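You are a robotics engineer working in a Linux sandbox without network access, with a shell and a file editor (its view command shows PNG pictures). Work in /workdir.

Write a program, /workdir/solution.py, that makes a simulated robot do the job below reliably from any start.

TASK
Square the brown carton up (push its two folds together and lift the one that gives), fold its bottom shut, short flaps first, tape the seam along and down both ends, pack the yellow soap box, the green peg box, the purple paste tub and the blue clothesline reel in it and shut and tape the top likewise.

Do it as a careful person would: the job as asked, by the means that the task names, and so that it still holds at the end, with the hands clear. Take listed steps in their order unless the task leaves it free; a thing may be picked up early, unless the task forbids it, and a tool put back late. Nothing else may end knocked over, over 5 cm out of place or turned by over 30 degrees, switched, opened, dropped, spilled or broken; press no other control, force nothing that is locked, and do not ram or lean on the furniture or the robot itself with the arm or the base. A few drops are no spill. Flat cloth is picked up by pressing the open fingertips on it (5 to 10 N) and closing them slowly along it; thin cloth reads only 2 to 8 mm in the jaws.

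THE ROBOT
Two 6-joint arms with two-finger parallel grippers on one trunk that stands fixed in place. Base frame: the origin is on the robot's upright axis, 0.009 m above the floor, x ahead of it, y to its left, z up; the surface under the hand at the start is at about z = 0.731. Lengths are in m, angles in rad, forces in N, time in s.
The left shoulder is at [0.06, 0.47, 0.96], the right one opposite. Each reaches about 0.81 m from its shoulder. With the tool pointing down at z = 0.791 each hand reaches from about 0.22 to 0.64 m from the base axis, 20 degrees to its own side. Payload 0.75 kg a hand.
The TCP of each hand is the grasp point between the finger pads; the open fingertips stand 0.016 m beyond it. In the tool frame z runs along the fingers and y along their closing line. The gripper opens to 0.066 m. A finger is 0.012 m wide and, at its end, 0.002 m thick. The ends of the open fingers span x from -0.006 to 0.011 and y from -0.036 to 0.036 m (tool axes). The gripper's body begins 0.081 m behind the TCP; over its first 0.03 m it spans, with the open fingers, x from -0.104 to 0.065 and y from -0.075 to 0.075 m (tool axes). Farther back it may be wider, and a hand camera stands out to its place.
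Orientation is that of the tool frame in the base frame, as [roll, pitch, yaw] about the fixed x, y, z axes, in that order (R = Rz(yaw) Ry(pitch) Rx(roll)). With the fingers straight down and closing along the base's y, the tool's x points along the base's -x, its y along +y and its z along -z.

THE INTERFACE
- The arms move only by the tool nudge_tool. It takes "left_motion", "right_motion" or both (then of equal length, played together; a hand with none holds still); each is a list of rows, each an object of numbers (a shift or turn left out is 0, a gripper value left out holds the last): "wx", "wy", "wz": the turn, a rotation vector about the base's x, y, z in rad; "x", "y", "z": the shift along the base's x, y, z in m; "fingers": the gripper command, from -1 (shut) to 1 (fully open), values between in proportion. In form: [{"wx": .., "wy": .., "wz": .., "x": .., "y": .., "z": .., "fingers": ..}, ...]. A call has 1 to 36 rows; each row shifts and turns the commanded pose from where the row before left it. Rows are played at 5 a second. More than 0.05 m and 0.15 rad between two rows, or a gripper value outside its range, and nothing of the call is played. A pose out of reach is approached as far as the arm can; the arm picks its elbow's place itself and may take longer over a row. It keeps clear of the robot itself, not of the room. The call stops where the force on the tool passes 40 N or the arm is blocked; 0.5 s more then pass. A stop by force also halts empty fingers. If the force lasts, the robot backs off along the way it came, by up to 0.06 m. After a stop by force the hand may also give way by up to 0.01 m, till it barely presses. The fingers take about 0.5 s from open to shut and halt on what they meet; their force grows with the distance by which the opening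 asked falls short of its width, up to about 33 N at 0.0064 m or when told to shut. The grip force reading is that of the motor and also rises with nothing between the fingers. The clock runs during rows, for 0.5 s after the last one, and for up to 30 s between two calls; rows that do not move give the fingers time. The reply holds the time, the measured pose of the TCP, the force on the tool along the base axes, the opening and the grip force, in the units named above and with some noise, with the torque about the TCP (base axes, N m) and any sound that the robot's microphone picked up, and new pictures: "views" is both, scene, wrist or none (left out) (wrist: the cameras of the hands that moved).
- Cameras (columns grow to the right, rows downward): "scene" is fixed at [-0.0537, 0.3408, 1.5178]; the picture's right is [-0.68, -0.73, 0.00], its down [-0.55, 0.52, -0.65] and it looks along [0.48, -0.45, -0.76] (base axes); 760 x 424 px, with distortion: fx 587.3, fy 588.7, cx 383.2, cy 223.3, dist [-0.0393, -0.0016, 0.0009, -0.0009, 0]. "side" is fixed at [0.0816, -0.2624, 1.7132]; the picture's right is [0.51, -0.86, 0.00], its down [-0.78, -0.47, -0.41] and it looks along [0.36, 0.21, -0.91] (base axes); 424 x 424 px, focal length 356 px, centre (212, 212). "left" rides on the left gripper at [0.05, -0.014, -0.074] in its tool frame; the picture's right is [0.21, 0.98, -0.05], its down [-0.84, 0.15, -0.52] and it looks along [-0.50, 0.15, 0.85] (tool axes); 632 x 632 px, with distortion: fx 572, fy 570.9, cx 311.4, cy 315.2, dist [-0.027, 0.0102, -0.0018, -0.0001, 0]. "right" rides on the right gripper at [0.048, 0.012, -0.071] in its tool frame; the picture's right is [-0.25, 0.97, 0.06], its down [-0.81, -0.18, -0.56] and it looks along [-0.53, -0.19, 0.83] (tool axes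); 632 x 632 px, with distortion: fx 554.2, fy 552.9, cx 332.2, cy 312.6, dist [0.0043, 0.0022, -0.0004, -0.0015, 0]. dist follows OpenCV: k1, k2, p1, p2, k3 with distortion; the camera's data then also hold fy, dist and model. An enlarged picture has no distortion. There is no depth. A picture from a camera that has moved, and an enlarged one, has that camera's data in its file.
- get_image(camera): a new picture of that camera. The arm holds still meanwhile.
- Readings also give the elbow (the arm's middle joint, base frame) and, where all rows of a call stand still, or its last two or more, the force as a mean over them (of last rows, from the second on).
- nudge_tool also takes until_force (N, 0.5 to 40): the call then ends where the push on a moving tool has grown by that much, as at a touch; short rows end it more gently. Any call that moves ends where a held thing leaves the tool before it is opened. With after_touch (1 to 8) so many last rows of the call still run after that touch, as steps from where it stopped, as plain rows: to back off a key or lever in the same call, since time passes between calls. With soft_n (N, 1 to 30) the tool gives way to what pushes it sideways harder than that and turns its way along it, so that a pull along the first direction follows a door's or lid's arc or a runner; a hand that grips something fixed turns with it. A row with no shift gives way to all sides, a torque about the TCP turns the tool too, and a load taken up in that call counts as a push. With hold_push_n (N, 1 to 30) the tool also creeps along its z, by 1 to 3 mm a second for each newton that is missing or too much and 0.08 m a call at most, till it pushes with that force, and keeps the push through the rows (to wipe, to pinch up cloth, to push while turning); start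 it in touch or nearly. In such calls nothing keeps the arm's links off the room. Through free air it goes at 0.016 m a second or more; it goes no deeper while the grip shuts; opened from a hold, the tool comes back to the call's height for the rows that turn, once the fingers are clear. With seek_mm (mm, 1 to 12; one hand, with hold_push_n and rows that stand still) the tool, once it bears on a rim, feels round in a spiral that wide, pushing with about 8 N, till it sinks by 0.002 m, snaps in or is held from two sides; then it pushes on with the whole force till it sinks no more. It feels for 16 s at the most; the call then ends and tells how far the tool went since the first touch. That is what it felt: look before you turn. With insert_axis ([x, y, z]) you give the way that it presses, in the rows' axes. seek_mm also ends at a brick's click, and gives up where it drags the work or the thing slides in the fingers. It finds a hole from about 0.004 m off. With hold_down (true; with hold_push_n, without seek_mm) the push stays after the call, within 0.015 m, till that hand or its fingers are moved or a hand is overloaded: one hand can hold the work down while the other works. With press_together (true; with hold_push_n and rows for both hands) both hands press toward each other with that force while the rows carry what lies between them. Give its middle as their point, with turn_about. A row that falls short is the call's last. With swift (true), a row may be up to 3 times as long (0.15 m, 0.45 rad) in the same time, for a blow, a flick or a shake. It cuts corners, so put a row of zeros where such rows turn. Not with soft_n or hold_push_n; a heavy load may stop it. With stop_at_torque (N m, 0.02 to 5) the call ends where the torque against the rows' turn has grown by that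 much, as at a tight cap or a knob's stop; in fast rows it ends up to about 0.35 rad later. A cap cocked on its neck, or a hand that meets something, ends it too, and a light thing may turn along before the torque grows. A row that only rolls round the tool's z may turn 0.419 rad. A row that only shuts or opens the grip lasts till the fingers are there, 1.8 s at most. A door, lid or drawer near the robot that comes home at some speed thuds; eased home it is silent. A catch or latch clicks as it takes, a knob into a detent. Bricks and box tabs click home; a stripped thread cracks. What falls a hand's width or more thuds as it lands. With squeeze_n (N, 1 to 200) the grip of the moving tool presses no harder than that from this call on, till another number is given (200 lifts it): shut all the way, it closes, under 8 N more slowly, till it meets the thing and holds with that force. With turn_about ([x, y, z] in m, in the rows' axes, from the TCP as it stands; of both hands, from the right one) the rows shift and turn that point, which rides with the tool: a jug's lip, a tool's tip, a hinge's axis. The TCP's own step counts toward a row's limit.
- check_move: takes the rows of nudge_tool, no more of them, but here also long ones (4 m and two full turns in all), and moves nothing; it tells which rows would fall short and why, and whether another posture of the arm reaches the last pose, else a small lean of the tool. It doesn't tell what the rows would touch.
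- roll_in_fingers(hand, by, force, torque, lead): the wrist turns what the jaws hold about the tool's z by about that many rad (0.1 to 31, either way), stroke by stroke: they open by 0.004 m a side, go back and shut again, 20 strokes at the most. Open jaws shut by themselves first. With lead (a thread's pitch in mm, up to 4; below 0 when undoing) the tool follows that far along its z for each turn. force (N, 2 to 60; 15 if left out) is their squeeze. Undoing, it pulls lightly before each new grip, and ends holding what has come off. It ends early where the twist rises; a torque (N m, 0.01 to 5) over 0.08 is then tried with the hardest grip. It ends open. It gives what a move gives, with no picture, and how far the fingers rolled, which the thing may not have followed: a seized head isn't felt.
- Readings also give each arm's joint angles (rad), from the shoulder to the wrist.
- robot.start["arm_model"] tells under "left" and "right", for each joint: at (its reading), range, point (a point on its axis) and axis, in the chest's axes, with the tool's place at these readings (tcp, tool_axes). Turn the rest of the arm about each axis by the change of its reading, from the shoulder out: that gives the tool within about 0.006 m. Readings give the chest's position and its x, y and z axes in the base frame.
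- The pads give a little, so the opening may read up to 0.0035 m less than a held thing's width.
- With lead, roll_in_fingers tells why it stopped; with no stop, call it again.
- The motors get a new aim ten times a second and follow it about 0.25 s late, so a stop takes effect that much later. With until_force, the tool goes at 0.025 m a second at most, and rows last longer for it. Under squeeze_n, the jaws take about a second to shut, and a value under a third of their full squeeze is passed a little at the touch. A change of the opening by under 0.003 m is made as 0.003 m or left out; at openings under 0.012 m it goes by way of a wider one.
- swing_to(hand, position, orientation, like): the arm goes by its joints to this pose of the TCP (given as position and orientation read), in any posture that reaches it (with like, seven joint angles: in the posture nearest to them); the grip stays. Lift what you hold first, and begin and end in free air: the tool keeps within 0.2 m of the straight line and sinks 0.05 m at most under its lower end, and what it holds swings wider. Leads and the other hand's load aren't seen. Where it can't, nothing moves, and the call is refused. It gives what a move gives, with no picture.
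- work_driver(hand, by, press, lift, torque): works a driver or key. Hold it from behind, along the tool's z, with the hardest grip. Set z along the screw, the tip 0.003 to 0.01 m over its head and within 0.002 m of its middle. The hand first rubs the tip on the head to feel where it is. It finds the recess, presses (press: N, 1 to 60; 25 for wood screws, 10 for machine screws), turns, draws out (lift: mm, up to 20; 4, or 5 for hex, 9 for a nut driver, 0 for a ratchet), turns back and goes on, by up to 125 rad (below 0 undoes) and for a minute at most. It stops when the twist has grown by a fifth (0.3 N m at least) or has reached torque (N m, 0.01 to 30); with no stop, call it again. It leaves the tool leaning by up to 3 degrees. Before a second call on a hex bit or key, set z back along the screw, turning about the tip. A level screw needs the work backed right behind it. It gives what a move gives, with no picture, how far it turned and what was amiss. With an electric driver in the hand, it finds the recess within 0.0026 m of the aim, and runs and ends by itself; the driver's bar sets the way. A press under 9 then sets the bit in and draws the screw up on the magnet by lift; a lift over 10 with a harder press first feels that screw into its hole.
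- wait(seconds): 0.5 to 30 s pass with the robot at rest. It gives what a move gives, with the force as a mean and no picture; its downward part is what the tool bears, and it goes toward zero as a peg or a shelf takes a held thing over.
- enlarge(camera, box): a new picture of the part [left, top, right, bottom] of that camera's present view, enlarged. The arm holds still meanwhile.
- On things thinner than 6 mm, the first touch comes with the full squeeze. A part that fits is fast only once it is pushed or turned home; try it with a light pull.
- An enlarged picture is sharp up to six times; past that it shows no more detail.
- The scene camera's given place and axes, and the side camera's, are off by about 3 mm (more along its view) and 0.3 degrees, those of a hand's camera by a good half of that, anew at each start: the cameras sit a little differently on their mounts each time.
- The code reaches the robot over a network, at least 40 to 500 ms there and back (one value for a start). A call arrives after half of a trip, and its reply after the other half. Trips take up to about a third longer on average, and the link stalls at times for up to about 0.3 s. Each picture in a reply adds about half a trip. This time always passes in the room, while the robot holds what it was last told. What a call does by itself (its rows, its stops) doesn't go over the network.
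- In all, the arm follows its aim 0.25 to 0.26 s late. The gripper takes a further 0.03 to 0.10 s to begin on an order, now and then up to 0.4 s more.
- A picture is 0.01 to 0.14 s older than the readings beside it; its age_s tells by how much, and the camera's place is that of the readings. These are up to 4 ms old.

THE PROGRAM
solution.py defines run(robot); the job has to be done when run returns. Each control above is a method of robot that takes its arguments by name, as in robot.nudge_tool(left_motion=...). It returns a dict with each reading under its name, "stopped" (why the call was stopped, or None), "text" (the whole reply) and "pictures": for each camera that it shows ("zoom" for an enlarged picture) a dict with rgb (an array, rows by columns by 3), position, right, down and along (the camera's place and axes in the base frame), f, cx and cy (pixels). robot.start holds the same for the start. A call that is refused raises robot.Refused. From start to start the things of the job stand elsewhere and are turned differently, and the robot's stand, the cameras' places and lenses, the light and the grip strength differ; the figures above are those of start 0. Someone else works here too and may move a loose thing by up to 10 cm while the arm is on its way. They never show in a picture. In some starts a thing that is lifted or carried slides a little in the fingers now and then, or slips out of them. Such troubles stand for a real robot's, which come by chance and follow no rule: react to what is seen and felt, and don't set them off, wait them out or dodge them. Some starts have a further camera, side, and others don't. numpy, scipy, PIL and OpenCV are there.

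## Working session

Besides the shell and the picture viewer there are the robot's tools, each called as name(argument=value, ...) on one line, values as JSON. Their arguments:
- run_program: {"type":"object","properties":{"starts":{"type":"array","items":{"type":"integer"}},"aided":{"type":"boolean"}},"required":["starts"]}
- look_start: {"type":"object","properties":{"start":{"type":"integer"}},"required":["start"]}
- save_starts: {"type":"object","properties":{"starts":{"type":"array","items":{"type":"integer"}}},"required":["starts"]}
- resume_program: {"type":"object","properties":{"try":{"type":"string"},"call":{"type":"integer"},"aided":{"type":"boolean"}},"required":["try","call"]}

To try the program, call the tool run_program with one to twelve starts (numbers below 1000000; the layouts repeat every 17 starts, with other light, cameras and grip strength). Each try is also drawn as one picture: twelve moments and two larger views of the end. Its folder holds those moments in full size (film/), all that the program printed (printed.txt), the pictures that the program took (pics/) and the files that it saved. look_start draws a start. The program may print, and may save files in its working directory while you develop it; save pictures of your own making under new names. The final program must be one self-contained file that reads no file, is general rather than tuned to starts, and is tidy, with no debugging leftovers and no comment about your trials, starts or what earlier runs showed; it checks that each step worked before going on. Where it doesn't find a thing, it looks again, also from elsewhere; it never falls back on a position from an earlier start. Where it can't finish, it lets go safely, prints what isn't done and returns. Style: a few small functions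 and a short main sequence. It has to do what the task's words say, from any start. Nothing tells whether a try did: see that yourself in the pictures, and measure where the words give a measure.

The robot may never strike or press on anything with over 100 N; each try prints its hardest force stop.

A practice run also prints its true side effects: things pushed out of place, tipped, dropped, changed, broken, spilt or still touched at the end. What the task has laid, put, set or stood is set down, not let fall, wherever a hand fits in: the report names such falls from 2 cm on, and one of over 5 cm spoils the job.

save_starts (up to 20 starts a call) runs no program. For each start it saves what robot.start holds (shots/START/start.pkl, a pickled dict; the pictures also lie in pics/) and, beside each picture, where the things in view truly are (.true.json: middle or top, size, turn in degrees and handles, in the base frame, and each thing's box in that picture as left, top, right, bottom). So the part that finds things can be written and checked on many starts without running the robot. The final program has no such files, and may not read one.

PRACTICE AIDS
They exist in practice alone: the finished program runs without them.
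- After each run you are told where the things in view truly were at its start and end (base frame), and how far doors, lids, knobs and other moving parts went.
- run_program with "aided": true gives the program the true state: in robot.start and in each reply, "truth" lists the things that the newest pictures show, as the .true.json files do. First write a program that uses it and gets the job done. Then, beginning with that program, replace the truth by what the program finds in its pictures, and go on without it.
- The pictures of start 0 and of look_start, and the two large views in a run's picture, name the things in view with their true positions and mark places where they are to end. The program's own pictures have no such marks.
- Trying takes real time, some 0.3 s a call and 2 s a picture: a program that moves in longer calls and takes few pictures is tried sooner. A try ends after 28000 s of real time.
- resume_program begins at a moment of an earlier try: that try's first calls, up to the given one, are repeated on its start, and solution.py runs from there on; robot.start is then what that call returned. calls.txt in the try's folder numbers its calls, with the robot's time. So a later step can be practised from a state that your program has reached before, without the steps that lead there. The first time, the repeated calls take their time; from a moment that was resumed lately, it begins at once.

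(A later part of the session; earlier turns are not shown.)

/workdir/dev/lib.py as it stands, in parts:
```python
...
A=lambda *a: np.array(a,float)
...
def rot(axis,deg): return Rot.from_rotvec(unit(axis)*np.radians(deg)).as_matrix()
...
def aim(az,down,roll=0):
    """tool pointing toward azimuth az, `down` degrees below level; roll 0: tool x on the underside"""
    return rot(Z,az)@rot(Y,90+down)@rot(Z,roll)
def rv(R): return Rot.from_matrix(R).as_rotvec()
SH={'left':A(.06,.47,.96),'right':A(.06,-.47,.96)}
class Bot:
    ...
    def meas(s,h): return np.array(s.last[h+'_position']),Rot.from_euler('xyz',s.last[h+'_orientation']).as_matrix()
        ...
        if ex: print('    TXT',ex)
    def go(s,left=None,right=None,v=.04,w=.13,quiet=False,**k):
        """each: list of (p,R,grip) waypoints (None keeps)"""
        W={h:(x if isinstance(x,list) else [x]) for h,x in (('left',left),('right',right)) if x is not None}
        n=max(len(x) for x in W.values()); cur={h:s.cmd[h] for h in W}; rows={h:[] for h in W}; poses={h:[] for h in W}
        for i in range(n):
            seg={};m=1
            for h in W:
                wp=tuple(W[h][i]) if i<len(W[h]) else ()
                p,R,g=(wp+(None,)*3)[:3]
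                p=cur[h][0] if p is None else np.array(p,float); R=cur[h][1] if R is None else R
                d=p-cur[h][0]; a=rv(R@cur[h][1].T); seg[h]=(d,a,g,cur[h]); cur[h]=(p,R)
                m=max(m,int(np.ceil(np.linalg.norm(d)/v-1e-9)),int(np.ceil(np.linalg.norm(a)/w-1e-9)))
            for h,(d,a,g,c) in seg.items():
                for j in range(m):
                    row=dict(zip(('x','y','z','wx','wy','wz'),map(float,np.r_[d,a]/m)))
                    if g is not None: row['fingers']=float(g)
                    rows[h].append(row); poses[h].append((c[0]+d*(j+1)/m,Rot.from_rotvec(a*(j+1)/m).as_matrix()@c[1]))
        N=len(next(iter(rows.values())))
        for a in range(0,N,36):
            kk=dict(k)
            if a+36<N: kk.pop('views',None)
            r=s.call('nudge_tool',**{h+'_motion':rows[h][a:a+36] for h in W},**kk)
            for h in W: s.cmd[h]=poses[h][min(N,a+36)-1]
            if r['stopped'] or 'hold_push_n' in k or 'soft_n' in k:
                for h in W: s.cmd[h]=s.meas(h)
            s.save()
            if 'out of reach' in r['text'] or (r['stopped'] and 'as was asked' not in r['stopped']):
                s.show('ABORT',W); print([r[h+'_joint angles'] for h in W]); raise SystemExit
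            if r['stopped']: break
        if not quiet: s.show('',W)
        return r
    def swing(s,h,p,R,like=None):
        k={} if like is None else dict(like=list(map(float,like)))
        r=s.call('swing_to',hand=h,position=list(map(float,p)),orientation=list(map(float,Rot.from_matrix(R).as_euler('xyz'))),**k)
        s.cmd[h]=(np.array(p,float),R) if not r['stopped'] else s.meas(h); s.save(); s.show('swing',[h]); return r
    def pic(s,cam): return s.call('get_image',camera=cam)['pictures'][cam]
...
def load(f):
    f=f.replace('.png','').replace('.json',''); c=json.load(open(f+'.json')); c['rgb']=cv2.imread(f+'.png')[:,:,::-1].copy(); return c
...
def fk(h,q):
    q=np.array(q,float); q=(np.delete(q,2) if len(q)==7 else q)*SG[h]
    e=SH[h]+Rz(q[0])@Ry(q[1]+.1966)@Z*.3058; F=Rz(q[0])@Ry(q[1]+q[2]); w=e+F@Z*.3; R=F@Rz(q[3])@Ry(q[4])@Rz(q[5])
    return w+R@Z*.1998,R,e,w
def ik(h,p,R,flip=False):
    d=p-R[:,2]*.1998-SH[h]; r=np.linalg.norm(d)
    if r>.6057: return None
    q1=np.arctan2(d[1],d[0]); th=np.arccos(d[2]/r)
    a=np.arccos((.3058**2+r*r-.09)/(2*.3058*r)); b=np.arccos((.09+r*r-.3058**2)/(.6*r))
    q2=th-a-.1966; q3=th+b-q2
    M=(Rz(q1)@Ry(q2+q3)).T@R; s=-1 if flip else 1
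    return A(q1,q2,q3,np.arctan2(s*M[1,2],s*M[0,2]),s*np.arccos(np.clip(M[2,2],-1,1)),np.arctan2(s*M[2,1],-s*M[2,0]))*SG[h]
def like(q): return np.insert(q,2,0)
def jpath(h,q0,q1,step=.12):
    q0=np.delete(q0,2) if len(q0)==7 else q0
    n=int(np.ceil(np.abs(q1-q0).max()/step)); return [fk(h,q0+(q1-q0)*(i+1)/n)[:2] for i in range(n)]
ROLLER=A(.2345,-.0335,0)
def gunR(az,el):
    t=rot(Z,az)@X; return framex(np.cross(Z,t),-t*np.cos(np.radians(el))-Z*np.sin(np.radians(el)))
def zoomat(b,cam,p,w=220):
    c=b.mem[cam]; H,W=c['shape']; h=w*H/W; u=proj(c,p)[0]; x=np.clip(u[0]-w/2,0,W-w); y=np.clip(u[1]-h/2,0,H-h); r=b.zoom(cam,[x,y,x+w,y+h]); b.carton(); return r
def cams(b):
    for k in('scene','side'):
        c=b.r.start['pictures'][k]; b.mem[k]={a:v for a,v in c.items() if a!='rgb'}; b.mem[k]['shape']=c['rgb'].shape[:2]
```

View /workdir/pics/a.png

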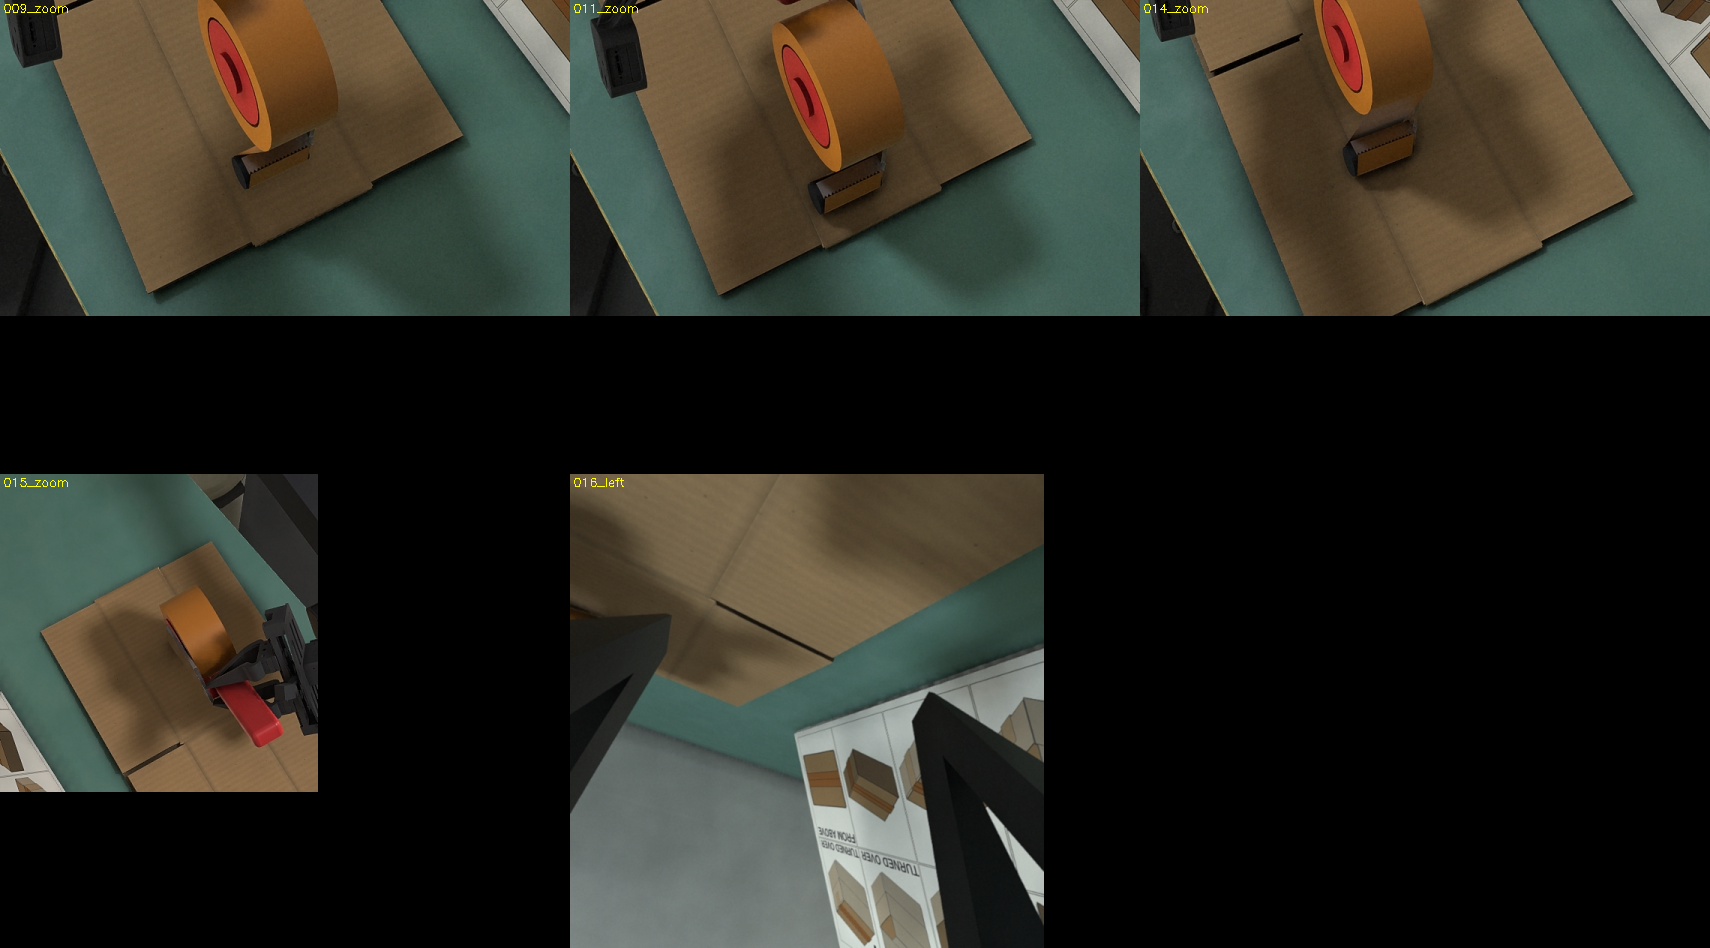

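```bash
cd /workdir; cat > solution.py <<'E'
import sys; sys.path.insert(0,'/workdir/dev')
from lib import *
def run(robot):
    b=Bot(robot,'/workdir/runs/011_start5/st/9.pkl')
    zt=.742; g=A(.05,0,-.008)
    Rg=rot(Y,-35)@aim(0,90)
    def pose(p,az,el):
        G=gunR(az,el); return p+G@(g-ROLLER),G@Rg
    p0=A(.42,-.33,zt+.012+.0125); az=90; t=rot(Z,az)@X
    b.go(left=(A(.38,.4,1.0),aim(0,90)),quiet=True)
    b.go(right=[pose(p0-Z*.015,az,e) for e in range(45,81,5)],v=.01)
    b.go(right=[pose(p0-Z*.03,az,80),pose(p0-Z*.03+t*.06,az,80)],v=.005); zoomat(b,'scene',p0)
    b.go(right=[pose(p0+Z*.04+t*.06,az,80)],v=.01); zoomat(b,'scene',p0)
    p1=A(.50,-.053,zt+.009+.0125); az=178; t=rot(Z,az)@X
    q=ik('right',*pose(p1+Z*.06,az,60)); print(q,b.last['right_joint angles'],ik('right',*pose(p1+t*.16,az,60)))
    b.swing('right',*pose(p1+Z*.06,az,60),like(q))
    b.go(right=[pose(p1-Z*.02,az,60)],v=.01); zoomat(b,'side',p1,120)
    b.go(right=[pose(p1-Z*.02+t*.16,az,60)],v=.007); zoomat(b,'side',p1+t*.08,120); zoomat(b,'scene',p1+t*.08)
E
```

```text
(no output)
```

resume_program(try="011_start5", call=9, aided=true)

```text
start 5: the program crashed; ended at 37 s after 7 calls; force stops 0; side effects: parcel gun is still touched; picture: runs/012_start5/film.png
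truly, at the start (base frame, m): brown carton middle [0.429, -0.085, 0.744], turned -92.0 degrees; yellow soap box middle [0.455, 0.213, 0.772], turned 85.0 degrees; brown carton inside top [0.385, -0.084, 0.831], turned -92.0 degrees; green peg box middle [0.558, 0.206, 0.774], turned -37.0 degrees; purple paste tub middle [0.629, 0.265, 0.774], turned 51.0 degrees; blue clothesline reel middle [0.656, 0.163, 0.774], turned 21.0 degrees; goods board middle [0.553, 0.207, 0.749], turned -85.0 degrees; brown carton left bottom flap middle [0.341, -0.047, 0.751], turned to 0.0 degrees (shut 90.0, open 0.0); brown carton front bottom flap middle [0.336, -0.082, 0.744], turned to 0.0 degrees (shut 90.0, open 0.0); brown carton back bottom flap middle [0.329, -0.252, 0.754], turned to 0.0 degrees (shut 90.0, open 0.0); brown carton left wall middle [0.431, -0.05, 0.751], turned to 2.0 degrees (shut 90.0, open 0.0); brown carton right bottom flap middle [0.332, -0.287, 0.747], turned to -0.0 degrees (shut 90.0, open 0.0); brown carton back wall middle [0.423, -0.255, 0.754], turned to 178.0 degrees (shut 90.0, open 0.0); brown carton left top flap middle [0.52, -0.054, 0.751], turned to 0.0 degrees (shut 90.0, open 0.0); brown carton front top flap middle [0.523, -0.089, 0.744], turned to 0.0 degrees (shut 90.0, open 0.0); brown carton back top flap middle [0.517, -0.259, 0.754], turned to 0.0 degrees (shut 90.0, open 0.0)
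truly, at the end (base frame, m): brown carton middle [0.429, -0.085, 0.744], turned -92.0 degrees; yellow soap box middle [0.455, 0.213, 0.772], turned 85.0 degrees; brown carton inside top [0.385, -0.084, 0.831], turned -92.0 degrees; green peg box middle [0.558, 0.206, 0.774], turned -37.0 degrees; purple paste tub middle [0.629, 0.265, 0.774], turned 51.0 degrees; blue clothesline reel middle [0.656, 0.163, 0.774], turned 21.0 degrees; red tape gun middle [0.391, -0.301, 0.946], turned -162.0 degrees; brown carton back wall middle [0.423, -0.255, 0.754], turned to 178.0 degrees (shut 90.0, open 0.0); brown carton right wall middle [0.422, -0.29, 0.747], turned to 2.0 degrees (shut 90.0, open 0.0); brown carton back bottom flap middle [0.329, -0.252, 0.754], turned to 0.4 degrees (shut 90.0, open 0.0); brown carton back top flap middle [0.517, -0.259, 0.754], turned to 0.0 degrees (shut 90.0, open 0.0); brown carton right bottom flap middle [0.332, -0.287, 0.747], turned to -0.0 degrees (shut 90.0, open 0.0); brown carton right top flap middle [0.512, -0.293, 0.747], turned to 0.0 degrees (shut 90.0, open 0.0); brown carton front bottom flap middle [0.336, -0.082, 0.744], turned to 0.0 degrees (shut 90.0, open 0.0); brown carton front top flap middle [0.523, -0.089, 0.744], turned to 0.0 degrees (shut 90.0, open 0.0); brown carton left wall middle [0.431, -0.05, 0.751], turned to 2.0 degrees (shut 90.0, open 0.0)
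truly, parts that move: brown carton left bottom flap turns from 90 (shut) to 0 (open) degrees: 0 at the start, 0 to 0 on the way, 0 at the end; brown carton front bottom flap turns from 90 (shut) to 0 (open) degrees: 0 at the start, 0 to 0 on the way, 0 at the end; brown carton back bottom flap turns from 90 (shut) to 0 (open) degrees: 0 at the start, 0 to 0.4 on the way, 0.4 at the end; brown carton left wall turns from 90 (shut) to 0 (open) degrees: 2 at the start, 2 to 2 on the way, 2 at the end; brown carton right bottom flap turns from 90 (shut) to 0 (open) degrees: -0 at the start, -0 to -0 on the way, -0 at the end; brown carton back wall turns from 90 (shut) to 0 (open) degrees: 178 at the start, 178 to 178 on the way, 178 at the end; brown carton left top flap turns from 90 (shut) to 0 (open) degrees: 0 at the start, 0 to 0 on the way, 0 at the end; brown carton front top flap turns from 90 (shut) to 0 (open) degrees: 0 at the start, 0 to 0 on the way, 0 at the end
[11] t=29.6  r p [ 0.432  -0.3316  0.95  ] e [ 4.  -0.6 11. ] r [-2.1 -0.3 -0.9] F [2.5 0.6 9.7] w 0.0227 28.2 
[12] t=33.4  r p [ 0.4265 -0.2804  0.923 ] e [-1.5 -9.4 -1. ] r [-1.7  1.4 -1.6] F [-1.3 -5.7  2. ] w 0.0207 28.0 
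     13 back B=0; back T=0; back wall=178; brown carton inside:[0.385, -0.087, 0.835] y-92.0 tNone; brown carton:[0.429, -0.086, 0.748] y-92.0 t2; front B=0; front T=0; left wall=2; red tape gun:[0.388, -0.305, 0.893] y-166.0 t54; right B=-0; right T=0; right wall=2
[14] t=35.9  r p [ 0.4254 -0.2765  0.9808] e [ -2.6  -5.5 -13.2] r [-2.   2.6 -1.7] F [ 0.3 -0.1 -7.6] w 0.0207 28.2 
     15 back B=0; back T=0; back wall=178; brown carton inside:[0.385, -0.084, 0.831] y-92.0 tNone; brown carton:[0.429, -0.085, 0.744] y-92.0 t0; front B=0; front T=0; left wall=2; red tape gun:[0.391, -0.301, 0.946] y-162.0 t62; right B=-0; right T=0; right wall=2
[0.702  0.2856 1.7396 1.3075 0.443  0.9835] [0.82, -0.028, 0.0, 2.166, -1.192, 0.815, -1.611] [ 1.0538  0.13    2.2179  2.6726  0.2817 -0.2336]
Traceback (most recent call last):
  File "solution.py", line 16, in run
    b.swing('right',*pose(p1+Z*.06,az,60),like(q))
    ~~~~~~~^^^^^^^^^^^^^^^^^^^^^^^^^^^^^^^^^^^^^^^
  File "/workdir/dev/lib.py", line 74, in swing
    r=s.call('swing_to',hand=h,position=list(map(float,p)),orientation=list(map(float,Rot.from_matrix(R).as_euler('xyz'))),**k)
  File "/workdir/dev/lib.py", line 27, in call
    r=getattr(s.r,name)(**k); s.n+=1
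Refused: it found no way there; nothing moved
```

```bash
cd /workdir; dev/m 3 0.75 '*zoom.png'
```

```text
(no output)
```

View /workdir/pics/a.png

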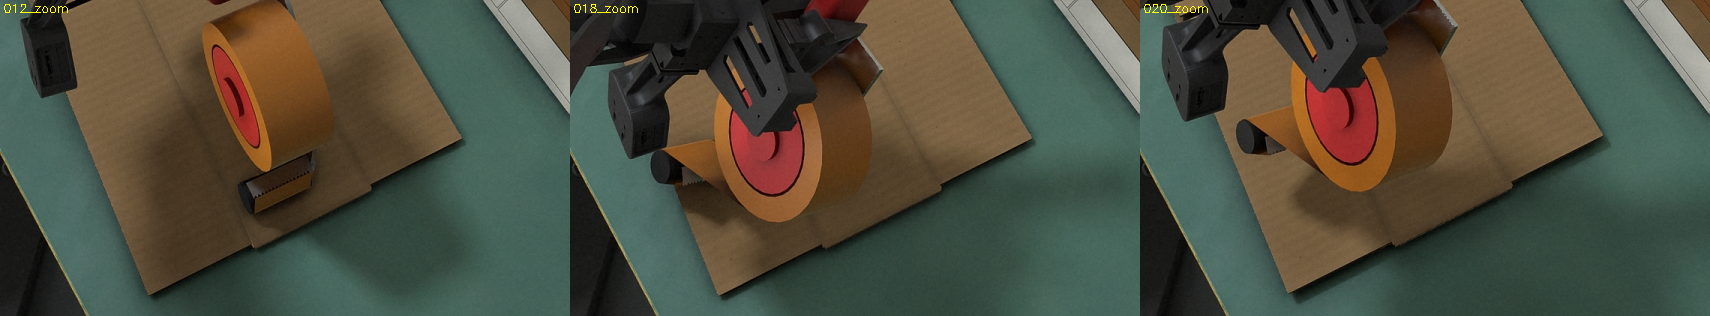

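```bash
cd /workdir
python3 - <<'E'
s=open('/workdir/dev/lib.py').read()
old=s[s.index("        n=max(len(x) for x in W.values())"):s.index("        N=len(next(iter(rows.values())))")]
new='''        n=max(len(x) for x in W.values()); cur={h:s.cmd[h] for h in W}; rows={h:[] for h in W}; poses={h:[] for h in W}
        q={h:ikn(h,*s.cmd[h],np.delete(s.last[h+'_joint angles'],2)) for h in W}
        for i in range(n):
            seg={};m=1
            for h in W:
                wp=tuple(W[h][i]) if i<len(W[h]) else ()
                p,R,g=(wp+(None,)*3)[:3]
                p=cur[h][0] if p is None else np.array(p,float); R=cur[h][1] if R is None else R
                d=p-cur[h][0]; a=rv(R@cur[h][1].T); seg[h]=(d,a,g,cur[h]); cur[h]=(p,R)
                m=max(m,int(np.ceil(np.linalg.norm(d)/v-1e-9)),int(np.ceil(np.linalg.norm(a)/w-1e-9)))
            u=0
            while u<1-1e-9:
                du=min(1/m,1-u)
                for it in range(7):
                    P={h:(c[0]+d*(u+du),Rot.from_rotvec(a*(u+du)).as_matrix()@c[1]) for h,(d,a,g,c) in seg.items()}
                    Q={h:ikn(h,*P[h],q[h]) for h in W}
                    if max(np.abs(Q[h]-q[h]).max() for h in W)<dq or it==6: break
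                    du/=2
                q=Q; u+=du
                for h,(d,a,g,c) in seg.items():
                    row=dict(zip(('x','y','z','wx','wy','wz'),map(float,np.r_[d,a]*du)))
                    if g is not None: row['fingers']=float(g)
                    rows[h].append(row); poses[h].append(P[h])
'''
s=s.replace(old,new).replace("v=.04,w=.13,quiet","v=.04,w=.13,dq=.2,quiet")
s+='''
def ikn(h,p,R,q0):
    c=[ik(h,p,R,f) for f in (0,1)]
    if c[0] is None: return q0
    c=[q0+(q-q0+np.pi)%(2*np.pi)-np.pi for q in c]
    return min(c,key=lambda q:np.abs(q-q0).sum())
'''
open('/workdir/dev/lib.py','w').write(s)
E
cat > solution.py <<'E'
import sys; sys.path.insert(0,'/workdir/dev')
from lib import *
def run(robot):
    b=Bot(robot); cams(b)
    def look():
        b.pic('side'); t=b.T['red tape gun']; print('    gun',t['n']==b.n,t['centre'],t['yaw'],'tilt',t['tilt'],t['handles']); return t
    b.swing('left',A(.38,.4,1.0),aim(0,90)); b.swing('right',A(.33,-.4,.95),aim(0,90))
    for al,gx,dz in ((18,.07,-.008),(8,.07,-.008),(25,.068,-.008)):
        t=look(); G=rot(Z,t['yaw']); h=A(*t['handles'][0]); print('TEST',al,gx,dz)
        g=A(gx,0,0); g0=A(.04,0,0); Rg=rot(Y,-al)@aim(0,90)
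        b.go(right=(h+G@g0+Z*.08,G@Rg,.3),quiet=True)
        b.go(right=[(h+G@g0+Z*dz,G@Rg),(None,None,-.05),(None,)],v=.02,quiet=True)
        b.go(right=(h+G@g+Z*dz,G@Rg),v=.005); print(b.last['right_joint angles'])
        b.go(right=[(None,None,-1),(None,),(None,)]); t=look(); print('   rel',G.T@(b.meas('right')[0]-t['handles'][0]))
        b.go(right=[(h+G@g+Z*.12,G@Rg),(None,),(None,),(None,)],v=.02,views='wrist'); look()
        b.go(right=(h+G@g+Z*dz*.5,G@Rg),v=.02,quiet=True)
        b.go(right=[(None,None,.3),(None,),(None,),(h+G@g0+Z*.1,),(A(.33,-.4,.95),aim(0,90))],quiet=True)
E
```

```text
(no output)
```

run_program(starts=[5], aided=true)

```text
start 5: the program ran to its end; ended at 10 s after 6 calls; force stops 1, the hardest at 47 N; side effects: none; picture: runs/013_start5/film.png
truly, at the start (base frame, m): brown carton middle [0.429, -0.085, 0.744], turned -92.0 degrees; yellow soap box middle [0.455, 0.213, 0.772], turned 85.0 degrees; brown carton inside top [0.385, -0.084, 0.831], turned -92.0 degrees; green peg box middle [0.558, 0.206, 0.774], turned -37.0 degrees; purple paste tub middle [0.629, 0.265, 0.774], turned 51.0 degrees; blue clothesline reel middle [0.656, 0.163, 0.774], turned 21.0 degrees; goods board middle [0.553, 0.207, 0.749], turned -85.0 degrees; brown carton left bottom flap middle [0.341, -0.047, 0.751], turned to 0.0 degrees (shut 90.0, open 0.0); brown carton front bottom flap middle [0.336, -0.082, 0.744], turned to 0.0 degrees (shut 90.0, open 0.0); brown carton back bottom flap middle [0.329, -0.252, 0.754], turned to 0.0 degrees (shut 90.0, open 0.0); brown carton left wall middle [0.431, -0.05, 0.751], turned to 2.0 degrees (shut 90.0, open 0.0); brown carton right bottom flap middle [0.332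, -0.287, 0.747], turned to -0.0 degrees (shut 90.0, open 0.0); brown carton back wall middle [0.423, -0.255, 0.754], turned to 178.0 degrees (shut 90.0, open 0.0); brown carton left top flap middle [0.52, -0.054, 0.751], turned to 0.0 degrees (shut 90.0, open 0.0); brown carton front top flap middle [0.523, -0.089, 0.744], turned to 0.0 degrees (shut 90.0, open 0.0); brown carton back top flap middle [0.517, -0.259, 0.754], turned to 0.0 degrees (shut 90.0, open 0.0)
truly, at the end (base frame, m): brown carton middle [0.429, -0.085, 0.744], turned -92.0 degrees; yellow soap box middle [0.455, 0.213, 0.772], turned 85.0 degrees; brown carton inside top [0.385, -0.084, 0.831], turned -92.0 degrees; green peg box middle [0.558, 0.206, 0.774], turned -37.0 degrees; purple paste tub middle [0.629, 0.265, 0.774], turned 51.0 degrees; blue clothesline reel middle [0.656, 0.163, 0.774], turned 21.0 degrees; red tape gun middle [0.462, -0.486, 0.771], turned -10.0 degrees; brown carton right bottom flap middle [0.332, -0.287, 0.747], turned to -0.0 degrees (shut 90.0, open 0.0); brown carton right top flap middle [0.512, -0.294, 0.747], turned to -0.0 degrees (shut 90.0, open 0.0); brown carton back wall middle [0.423, -0.255, 0.754], turned to 178.0 degrees (shut 90.0, open 0.0); brown carton back bottom flap middle [0.329, -0.252, 0.754], turned to 0.0 degrees (shut 90.0, open 0.0); brown carton back top flap middle [0.517, -0.259, 0.754], turned to 0.0 degrees (shut 90.0, open 0.0); goods board middle [0.553, 0.207, 0.749], turned -85.0 degrees; brown carton front bottom flap middle [0.336, -0.082, 0.744], turned to 0.0 degrees (shut 90.0, open 0.0); brown carton front top flap middle [0.523, -0.089, 0.744], turned to 0.0 degrees (shut 90.0, open 0.0); carton leaflet middle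 [0.736, -0.197, 0.875], turned -89.0 degrees
truly, parts that move: brown carton left bottom flap turns from 90 (shut) to 0 (open) degrees: 0 at the start, 0 to 0 on the way, 0 at the end; brown carton front bottom flap turns from 90 (shut) to 0 (open) degrees: 0 at the start, 0 to 0 on the way, 0 at the end; brown carton back bottom flap turns from 90 (shut) to 0 (open) degrees: 0 at the start, 0 to 0 on the way, 0 at the end; brown carton left wall turns from 90 (shut) to 0 (open) degrees: 2 at the start, 2 to 2 on the way, 2 at the end; brown carton right bottom flap turns from 90 (shut) to 0 (open) degrees: -0 at the start, -0 to -0 on the way, -0 at the end; brown carton back wall turns from 90 (shut) to 0 (open) degrees: 178 at the start, 178 to 178 on the way, 178 at the end; brown carton left top flap turns from 90 (shut) to 0 (open) degrees: 0 at the start, 0 to 0 on the way, 0 at the end; brown carton front top flap turns from 90 (shut) to 0 (open) degrees: 0 at the start, 0 to 0 on the way, 0 at the end
[1] t=1.4 swing l p [0.3803 0.3991 0.9926] e [ 0.3 -0.9 -7.4] r [0.5 1.3 0.1] F [ 4.3 -0.7  1.2] w 0.0661 0.0 
[2] t=3.4 swing r p [ 0.3292 -0.3984  0.9453] e [-0.8  1.6 -4.7] r [-0.1  1.   0.2] F [4.6 2.7 1.1] w 0.0661 0.0 
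    gun True [0.462, -0.486, 0.771] -10.0 tilt 0 [[0.367, -0.486, 0.771]]
TEST 18 0.07 -0.008
[6] t=9.6 ABORT r p [ 0.4065 -0.4914  0.7599] e [0. 0. 0.] r [0. 0. 0.] F [-1.6  1.2  6.7] w 0.0308 0.0 stopped in row 6 (right hand): the force on the tool passed its limit at 47 N (the readings are from after the stop); the commanded pose is now the measured one
    TXT ['stops so far: 1, the hardest at 47 N', 'stopped in row 6 (right hand): the force on the tool passed its limit at 47 N (the readings are from after the stop); the commanded pose is now the measured one']
[[-0.038, 0.356, 0.0, 2.316, -0.187, 0.216, 0.316]]
```

```bash
cd /workdir
python3 - <<'E'
s=open('/workdir/solution.py').read()
s=s.replace("    for al,gx","""    rng=np.random.default_rng(0); D=[]
    for i in range(70):
        W={}
        for h,sg in (('left',1),('right',-1)):
            while 1:
                p=A(rng.uniform(.25,.48),sg*rng.uniform(.13,.6),rng.uniform(.9,1.1)); az=np.degrees(np.arctan2(p[1]-.47*sg,p[0]-.06))
                R=aim(az+rng.uniform(-30,30),rng.uniform(45,100),rng.uniform(-60,60)); q=ik(h,p,R)
                if q is not None and .4<q[4]<2.1 and abs(q[3])<1.5 and q[2]<2.5: break
            W[h]=jpath(h,ik(h,*b.cmd[h]),q,.15); D.append([h,ik(h,*b.cmd[h]),q])
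        b.go(**W,quiet=True)
        for d in D[-2:]: d+=[np.delete(b.last[d[0]+'_joint angles'],2),b.meas(d[0]),b.F(d[0]),b.last[d[0]+'_torque']]
    pickle.dump(D,open('sag.pkl','wb'))
    b.go(left=(A(.38,.4,1.0),aim(0,90)),right=(A(.33,-.4,.95),aim(0,90)),quiet=True)
    for al,gx""").replace("-.008","-.003").replace("b.go(right=[(h+G@g0+Z*dz,G@Rg),(None,None,-.05),(None,)],v=.02","b.go(right=[(h+G@g0+Z*dz,G@Rg),(None,None,-.05),(None,)],v=.006").replace("Z*dz*.5,G@Rg),v=.02","Z*.003,G@Rg),v=.007")
open('/workdir/solution.py','w').write(s)
E
```

```text
(no output)
```

run_program(starts=[5], aided=true)

```text
start 5: the program ran to its end; ended at 340 s after 104 calls; force stops 0; side effects: none; picture: runs/014_start5/film.png
truly, at the start (base frame, m): brown carton middle [0.429, -0.085, 0.744], turned -92.0 degrees; yellow soap box middle [0.455, 0.213, 0.772], turned 85.0 degrees; brown carton inside top [0.385, -0.084, 0.831], turned -92.0 degrees; green peg box middle [0.558, 0.206, 0.774], turned -37.0 degrees; purple paste tub middle [0.629, 0.265, 0.774], turned 51.0 degrees; blue clothesline reel middle [0.656, 0.163, 0.774], turned 21.0 degrees; goods board middle [0.553, 0.207, 0.749], turned -85.0 degrees; brown carton left bottom flap middle [0.341, -0.047, 0.751], turned to 0.0 degrees (shut 90.0, open 0.0); brown carton front bottom flap middle [0.336, -0.082, 0.744], turned to 0.0 degrees (shut 90.0, open 0.0); brown carton back bottom flap middle [0.329, -0.252, 0.754], turned to 0.0 degrees (shut 90.0, open 0.0); brown carton left wall middle [0.431, -0.05, 0.751], turned to 2.0 degrees (shut 90.0, open 0.0); brown carton right bottom flap middle [0.332, -0.287, 0.747], turned to -0.0 degrees (shut 90.0, open 0.0);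 brown carton back wall middle [0.423, -0.255, 0.754], turned to 178.0 degrees (shut 90.0, open 0.0); brown carton left top flap middle [0.52, -0.054, 0.751], turned to 0.0 degrees (shut 90.0, open 0.0); brown carton front top flap middle [0.523, -0.089, 0.744], turned to 0.0 degrees (shut 90.0, open 0.0); brown carton back top flap middle [0.517, -0.259, 0.754], turned to 0.0 degrees (shut 90.0, open 0.0)
truly, at the end (base frame, m): brown carton middle [0.429, -0.085, 0.744], turned -92.0 degrees; yellow soap box middle [0.455, 0.213, 0.772], turned 85.0 degrees; brown carton inside top [0.385, -0.084, 0.831], turned -92.0 degrees; green peg box middle [0.558, 0.206, 0.774], turned -37.0 degrees; purple paste tub middle [0.629, 0.265, 0.774], turned 51.0 degrees; blue clothesline reel middle [0.656, 0.163, 0.774], turned 21.0 degrees; brown carton right bottom flap middle [0.332, -0.287, 0.747], turned to -0.0 degrees (shut 90.0, open 0.0); brown carton back bottom flap middle [0.329, -0.252, 0.754], turned to 0.0 degrees (shut 90.0, open 0.0); brown carton right wall middle [0.422, -0.29, 0.747], turned to 2.0 degrees (shut 90.0, open 0.0); brown carton back wall middle [0.423, -0.255, 0.754], turned to 178.0 degrees (shut 90.0, open 0.0); red tape gun middle [0.497, -0.507, 0.771], turned -12.0 degrees; brown carton right top flap middle [0.512, -0.294, 0.747], turned to -0.0 degrees (shut 90.0, open 0.0); brown carton back top flap middle [0.517, -0.259, 0.754], turned to 0.0 degrees (shut 90.0, open 0.0); goods board middle [0.553, 0.207, 0.749], turned -85.0 degrees; brown carton front bottom flap middle [0.336, -0.082, 0.744], turned to 0.0 degrees (shut 90.0, open 0.0); brown carton left bottom flap middle [0.341, -0.047, 0.751], turned to 0.0 degrees (shut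 90.0, open 0.0)
truly, parts that move: brown carton left bottom flap turns from 90 (shut) to 0 (open) degrees: 0 at the start, 0 to 0 on the way, 0 at the end; brown carton front bottom flap turns from 90 (shut) to 0 (open) degrees: 0 at the start, 0 to 0 on the way, 0 at the end; brown carton back bottom flap turns from 90 (shut) to 0 (open) degrees: 0 at the start, 0 to 0 on the way, 0 at the end; brown carton left wall turns from 90 (shut) to 0 (open) degrees: 2 at the start, 2 to 2 on the way, 2 at the end; brown carton right bottom flap turns from 90 (shut) to 0 (open) degrees: -0 at the start, -0 to -0 on the way, -0 at the end; brown carton back wall turns from 90 (shut) to 0 (open) degrees: 178 at the start, 178 to 178 on the way, 178 at the end; brown carton left top flap turns from 90 (shut) to 0 (open) degrees: 0 at the start, 0 to 0 on the way, 0 at the end; brown carton front top flap turns from 90 (shut) to 0 (open) degrees: 0 at the start, 0 to 0 on the way, 0 at the end
[1] t=1.4 swing l p [0.3803 0.3991 0.9926] e [ 0.3 -0.9 -7.4] r [0.5 1.3 0.1] F [ 4.3 -0.7  1.2] w 0.0661 0.0 
[2] t=3.4 swing r p [ 0.3292 -0.3984  0.9453] e [-0.8  1.6 -4.7] r [-0.1  1.   0.2] F [4.6 2.7 1.1] w 0.0661 0.0 
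    gun True [0.462, -0.486, 0.771] -10.0 tilt 0 [[0.367, -0.486, 0.771]]
TEST 18 0.07 -0.003
[78] t=284.9  r p [ 0.4283 -0.4947  0.7626] e [-7.6  3.5 -5.4] r [-0.  1.  0.] F [-6.4  0.8  2.4] w 0.0311 0.1 
[-0.045, 0.38, 0.0, 2.258, -0.19, 0.215, 0.309]
[79] t=286.4  r p [ 0.4298 -0.4948  0.763 ] e [-6.1  3.4 -5. ] r [-0.   0.9 -0.1] F [-5.7  0.3  5.8] w 0.0218 27.5 
    gun True [0.47, -0.487, 0.771] -10.0 tilt 0 [[0.375, -0.488, 0.771]]
   rel [ 0.0551  0.0028 -0.008 ]
[81] t=289.5  r p [ 0.4236 -0.4953  0.8709] e [-12.3   2.9 -20.1] r [0.2 3.2 0.1] F [ 0.5  0.7 -7.5] w 0.0218 27.8 
    gun True [0.466, -0.487, 0.874] -11.0 tilt 9 [[0.373, -0.487, 0.889]]
    gun True [0.473, -0.493, 0.771] -10.0 tilt 0 [[0.378, -0.494, 0.771]]
TEST 8 0.07 -0.003
[88] t=305.5  r p [ 0.4395 -0.5034  0.7622] e [-7.4  2.8 -5.8] r [-0.   1.   0.1] F [-6.2  0.8  5.8] w 0.0308 0.1 
[-0.08, 0.445, 0.0, 2.079, -0.03, 0.499, 0.117]
[89] t=307.3  r p [ 0.4407 -0.5036  0.7626] e [-6.2  2.6 -5.4] r [0.1 0.9 0.1] F [-4.   2.8  5.7] w 0.0221 27.5 
    gun True [0.481, -0.495, 0.771] -9.0 tilt 0 [[0.386, -0.497, 0.771]]
   rel [ 0.055   0.003  -0.0084]
[91] t=310.4  r p [ 0.4358 -0.5041  0.8706] e [-11.1   2.1 -20.4] r [ 0.2  3.4 -0.2] F [ 0.4  0.5 -8.7] w 0.0218 28.0 
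    gun True [0.48, -0.496, 0.864] -11.0 tilt 22 [[0.392, -0.497, 0.898]]
    gun True [0.485, -0.498, 0.771] -11.0 tilt 0 [[0.39, -0.498, 0.771]]
TEST 25 0.068 -0.003
[98] t=326.9  r p [ 0.4503 -0.5082  0.7616] e [-6.5  2.8 -6.4] r [0.1 0.9 0.3] F [-5.6  1.6  4.2] w 0.0308 0.2 
[-0.073, 0.412, 0.0, 2.257, -0.723, 0.073, 0.824]
[99] t=328.4  r p [ 0.4508 -0.5084  0.7616] e [-6.   2.6 -6.4] r [0.1 0.9 0. ] F [-4.9  1.3  3.8] w 0.0221 28.0 
    gun True [0.494, -0.5, 0.771] -9.0 tilt 0 [[0.399, -0.502, 0.771]]
   rel [ 0.0521  0.0036 -0.0094]
[101] t=331.6  r p [ 0.4449 -0.5085  0.869 ] e [-11.9   2.5 -22. ] r [ 0.3  3.4 -0.1] F [-0.1  2.1 -8.4] w 0.0218 28.0 
    gun True [0.492, -0.503, 0.871] -11.0 tilt 12 [[0.399, -0.501, 0.89]]
```

```bash
cd /workdir; cat > dev/sagfit.py <<'E'
import sys; sys.path.insert(0,'/workdir/dev')
from lib import *
D=pickle.load(open(sys.argv[1],'rb'))
def jac(h,q,f):
    return np.array([(f(fk(h,q+1e-5*e))-f(fk(h,q)))/1e-5 for e in np.eye(6)])
for h in SH:
    d=[x for x in D if x[0]==h]
    E=np.array([ik(h,*x[4])-x[2] for x in d]); S=np.array([np.clip((x[2]-x[1])/.02,-1,1) for x in d])
    Ge=np.array([jac(h,x[2],lambda o:o[2][2]) for x in d]); Gw=np.array([jac(h,x[2],lambda o:o[3][2]) for x in d])
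    Gz=np.array([jac(h,x[2],lambda o:o[1][2,2]) for x in d]); Gx=np.array([jac(h,x[2],lambda o:o[1][2,0]) for x in d])
    print(h,'joint read vs ik',np.mean([ik(h,*x[4])-x[3] for x in d],0))
    for j in range(6):
        M=np.c_[np.ones(len(d)),S[:,j],Ge[:,j],Gw[:,j],Gz[:,j],Gx[:,j]]; M[np.abs(M)<1e-5]=0
        c=np.linalg.lstsq(M,E[:,j],rcond=None)[0]; print(j,c,'sd',E[:,j].std().round(4),'res',(M@c-E[:,j]).std().round(4))
E
python3 dev/sagfit.py runs/014_start5/sag.pkl
cat > solution.py <<'E'
import sys; sys.path.insert(0,'/workdir/dev')
from lib import *
def run(robot):
    b=Bot(robot,'/workdir/runs/014_start5/st/82.pkl')
    zt=.742; g=A(.055,0,-.008)
    Rg=rot(Y,-24)@aim(0,90)
    def pose(p,az,el):
        G=gunR(az,el); return p+G@(g-ROLLER),G@Rg
    p0=A(.296,-.36,zt+.010+.0125); az=88; t=rot(Z,az)@X
    b.go(right=[(A(.4,-.4,1.0),)],quiet=True)
    b.go(right=jpath('right',ik('right',*b.cmd['right']),ik('right',*pose(p0+Z*.05,az,45))),quiet=True)
    b.go(right=[pose(p0-Z*.005,az,45)],v=.005)
    b.go(right=[pose(p0-Z*.005+t*.12,az,45)],v=.007); zoomat(b,'scene',p0+t*.05)
    b.go(right=[pose(p0+Z*.1+t*.12,az,45)],v=.02)
    p1=A(.50,-.053,zt+.009+.0125); az=178; t=rot(Z,az)@X
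    q=ik('right',*pose(p1+Z*.06,az,45))
    b.go(right=jpath('right',ik('right',*b.cmd['right']),q),quiet=True)
    b.go(right=[pose(p1-Z*.005,az,45)],v=.005); zoomat(b,'side',p1,120)
    b.go(right=[pose(p1-Z*.005+t*.14,az,45)],v=.007); zoomat(b,'side',p1+t*.08,120); zoomat(b,'scene',p1+t*.08)
E
```

```text
left joint read vs ik [ 0.0001 -0.0009  0.0005 -0.0001  0.      0.001 ]
0 [ 0.0042 -0.0047  0.      0.      0.      0.    ] sd 0.0061 res 0.0038
1 [ 0.0017 -0.0082 -0.0313 -0.0259 -0.0078  0.0013] sd 0.0077 res 0.0036
2 [ 0.0041 -0.0073 -0.     -0.0207  0.0011 -0.0006] sd 0.0086 res 0.0048
3 [-0.0017 -0.0018  0.      0.     -0.0085  0.0012] sd 0.0042 res 0.0033
4 [-0.0015 -0.0022 -0.      0.     -0.0082 -0.001 ] sd 0.0052 res 0.0039
5 [ 0.002  -0.0043  0.      0.      0.      0.0008] sd 0.0073 res 0.006
right joint read vs ik [-0.0001 -0.001   0.0008  0.0001 -0.0002  0.0006]
0 [ 0.001  -0.0055  0.      0.      0.      0.    ] sd 0.0064 res 0.0034
1 [ 0.0078 -0.009  -0.0523 -0.0076 -0.0048 -0.0008] sd 0.0078 res 0.0031
2 [-0.0093 -0.0097 -0.     -0.0643  0.0002  0.0011] sd 0.0104 res 0.0036
3 [-0.001  -0.0016  0.      0.     -0.0057  0.0001] sd 0.0048 res 0.0042
4 [-0.0005 -0.0028 -0.      0.     -0.0055 -0.0021] sd 0.0055 res 0.0042
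5 [ 0.0035 -0.0038  0.      0.      0.     -0.0065] sd 0.0073 res 0.0057
```

resume_program(try="014_start5", call=82, aided=true)

```text
start 5: the program ran to its end; ended at 314 s after 7 calls; force stops 0; side effects: parcel gun is still touched; picture: runs/015_start5/film.png
truly, at the start (base frame, m): brown carton middle [0.429, -0.085, 0.744], turned -92.0 degrees; yellow soap box middle [0.455, 0.213, 0.772], turned 85.0 degrees; brown carton inside top [0.385, -0.084, 0.831], turned -92.0 degrees; green peg box middle [0.558, 0.206, 0.774], turned -37.0 degrees; purple paste tub middle [0.629, 0.265, 0.774], turned 51.0 degrees; blue clothesline reel middle [0.656, 0.163, 0.774], turned 21.0 degrees; goods board middle [0.553, 0.207, 0.749], turned -85.0 degrees; brown carton left bottom flap middle [0.341, -0.047, 0.751], turned to 0.0 degrees (shut 90.0, open 0.0); brown carton front bottom flap middle [0.336, -0.082, 0.744], turned to 0.0 degrees (shut 90.0, open 0.0); brown carton back bottom flap middle [0.329, -0.252, 0.754], turned to 0.0 degrees (shut 90.0, open 0.0); brown carton left wall middle [0.431, -0.05, 0.751], turned to 2.0 degrees (shut 90.0, open 0.0); brown carton right bottom flap middle [0.332, -0.287, 0.747], turned to -0.0 degrees (shut 90.0, open 0.0); brown carton back wall middle [0.423, -0.255, 0.754], turned to 178.0 degrees (shut 90.0, open 0.0); brown carton left top flap middle [0.52, -0.054, 0.751], turned to 0.0 degrees (shut 90.0, open 0.0); brown carton front top flap middle [0.523, -0.089, 0.744], turned to 0.0 degrees (shut 90.0, open 0.0); brown carton back top flap middle [0.517, -0.259, 0.754], turned to 0.0 degrees (shut 90.0, open 0.0)
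truly, at the end (base frame, m): brown carton middle [0.476, -0.037, 0.744], turned -111.0 degrees; yellow soap box middle [0.455, 0.213, 0.772], turned 85.0 degrees; brown carton inside top [0.434, -0.021, 0.831], turned -111.0 degrees; green peg box middle [0.558, 0.206, 0.774], turned -37.0 degrees; purple paste tub middle [0.629, 0.265, 0.774], turned 51.0 degrees; blue clothesline reel middle [0.656, 0.163, 0.774], turned 21.0 degrees; red tape gun middle [0.224, -0.221, 0.789], turned 171.0 degrees; brown carton back bottom flap middle [0.327, -0.161, 0.754], turned to 0.4 degrees (shut 90.0, open 0.0); brown carton right bottom flap middle [0.318, -0.195, 0.747], turned to -0.1 degrees (shut 90.0, open 0.0); brown carton right wall middle [0.402, -0.228, 0.747], turned to 2.0 degrees (shut 90.0, open 0.0); brown carton back wall middle [0.415, -0.195, 0.754], turned to 178.0 degrees (shut 90.0, open 0.0); brown carton front bottom flap middle [0.389, -0.003, 0.744], turned to 0.0 degrees (shut 90.0, open 0.0); brown carton left bottom flap middle [0.405, 0.029, 0.751], turned to 0.3 degrees (shut 90.0, open 0.0); brown carton right top flap middle [0.486, -0.26, 0.747], turned to 0.0 degrees (shut 90.0, open 0.0); brown carton back top flap middle [0.502, -0.229, 0.754], turned to 0.0 degrees (shut 90.0, open 0.0); brown carton left wall middle [0.489, -0.004, 0.751], turned to 2.0 degrees (shut 90.0, open 0.0)
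truly, parts that move: brown carton left bottom flap turns from 90 (shut) to 0 (open) degrees: 0 at the start, 0 to 0.3 on the way, 0.3 at the end; brown carton front bottom flap turns from 90 (shut) to 0 (open) degrees: 0 at the start, 0 to 0 on the way, 0 at the end; brown carton back bottom flap turns from 90 (shut) to 0 (open) degrees: 0 at the start, 0 to 0.4 on the way, 0.4 at the end; brown carton left wall turns from 90 (shut) to 0 (open) degrees: 2 at the start, 2 to 2 on the way, 2 at the end; brown carton right bottom flap turns from 90 (shut) to 0 (open) degrees: -0 at the start, -0.1 to -0 on the way, -0.1 at the end; brown carton back wall turns from 90 (shut) to 0 (open) degrees: 178 at the start, 178 to 178 on the way, 178 at the end; brown carton left top flap turns from 90 (shut) to 0 (open) degrees: 0 at the start, 0 to 0 on the way, 0 at the end; brown carton front top flap turns from 90 (shut) to 0 (open) degrees: 0 at the start, 0 to 0 on the way, -0 at the end
[85] t=302.3  r p [ 0.3086 -0.2604  0.9083] e [ 1.  -3.3 -1.8] r [-1.   0.4 -0.3] F [1.4 0.3 5.5] w 0.0221 28.0 
[86] t=306.6  r p [ 0.3134 -0.1499  0.8997] e [  1.6 -12.7 -10.4] r [-2.5  1.3 -1.6] F [-1.8 -8.7  1.5] w 0.0235 28.2 
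     87 back B=0; back T=0; back wall=178; brown carton inside:[0.434, -0.021, 0.831] y-111.0 tNone; brown carton:[0.476, -0.037, 0.745] y-111.0 t0; front B=0; left B=0; left wall=2; red tape gun:[0.294, -0.192, 0.888] y-105.0 t79; right B=-0; right T=0; right wall=2
[88] t=309.0  r p [ 0.3118 -0.1405  0.9938] e [  0.   -3.3 -21.3] r [-1.8  1.1 -0.6] F [ 0.5 -0.1 -8.5] w 0.0218 27.9 
[89] t=314.1 ABORT r p [ 0.1902 -0.1531  0.8581] e [0. 0. 0.] r [0. 0. 0.] F [0.9 1.5 0.7] w 0.0 21.7 stopped in row 22 (right hand): the held thing left the tool; the commanded pose is now the measured one
    TXT ['stopped in row 22 (right hand): the held thing left the tool; the commanded pose is now the measured one']
[[1.159, 0.312, 0.0, 1.885, 0.038, 1.196, -1.211]]
```

```bash
cd /workdir; dev/m 4 0.75 '*zoom.png'
```

```text
(no output)
```

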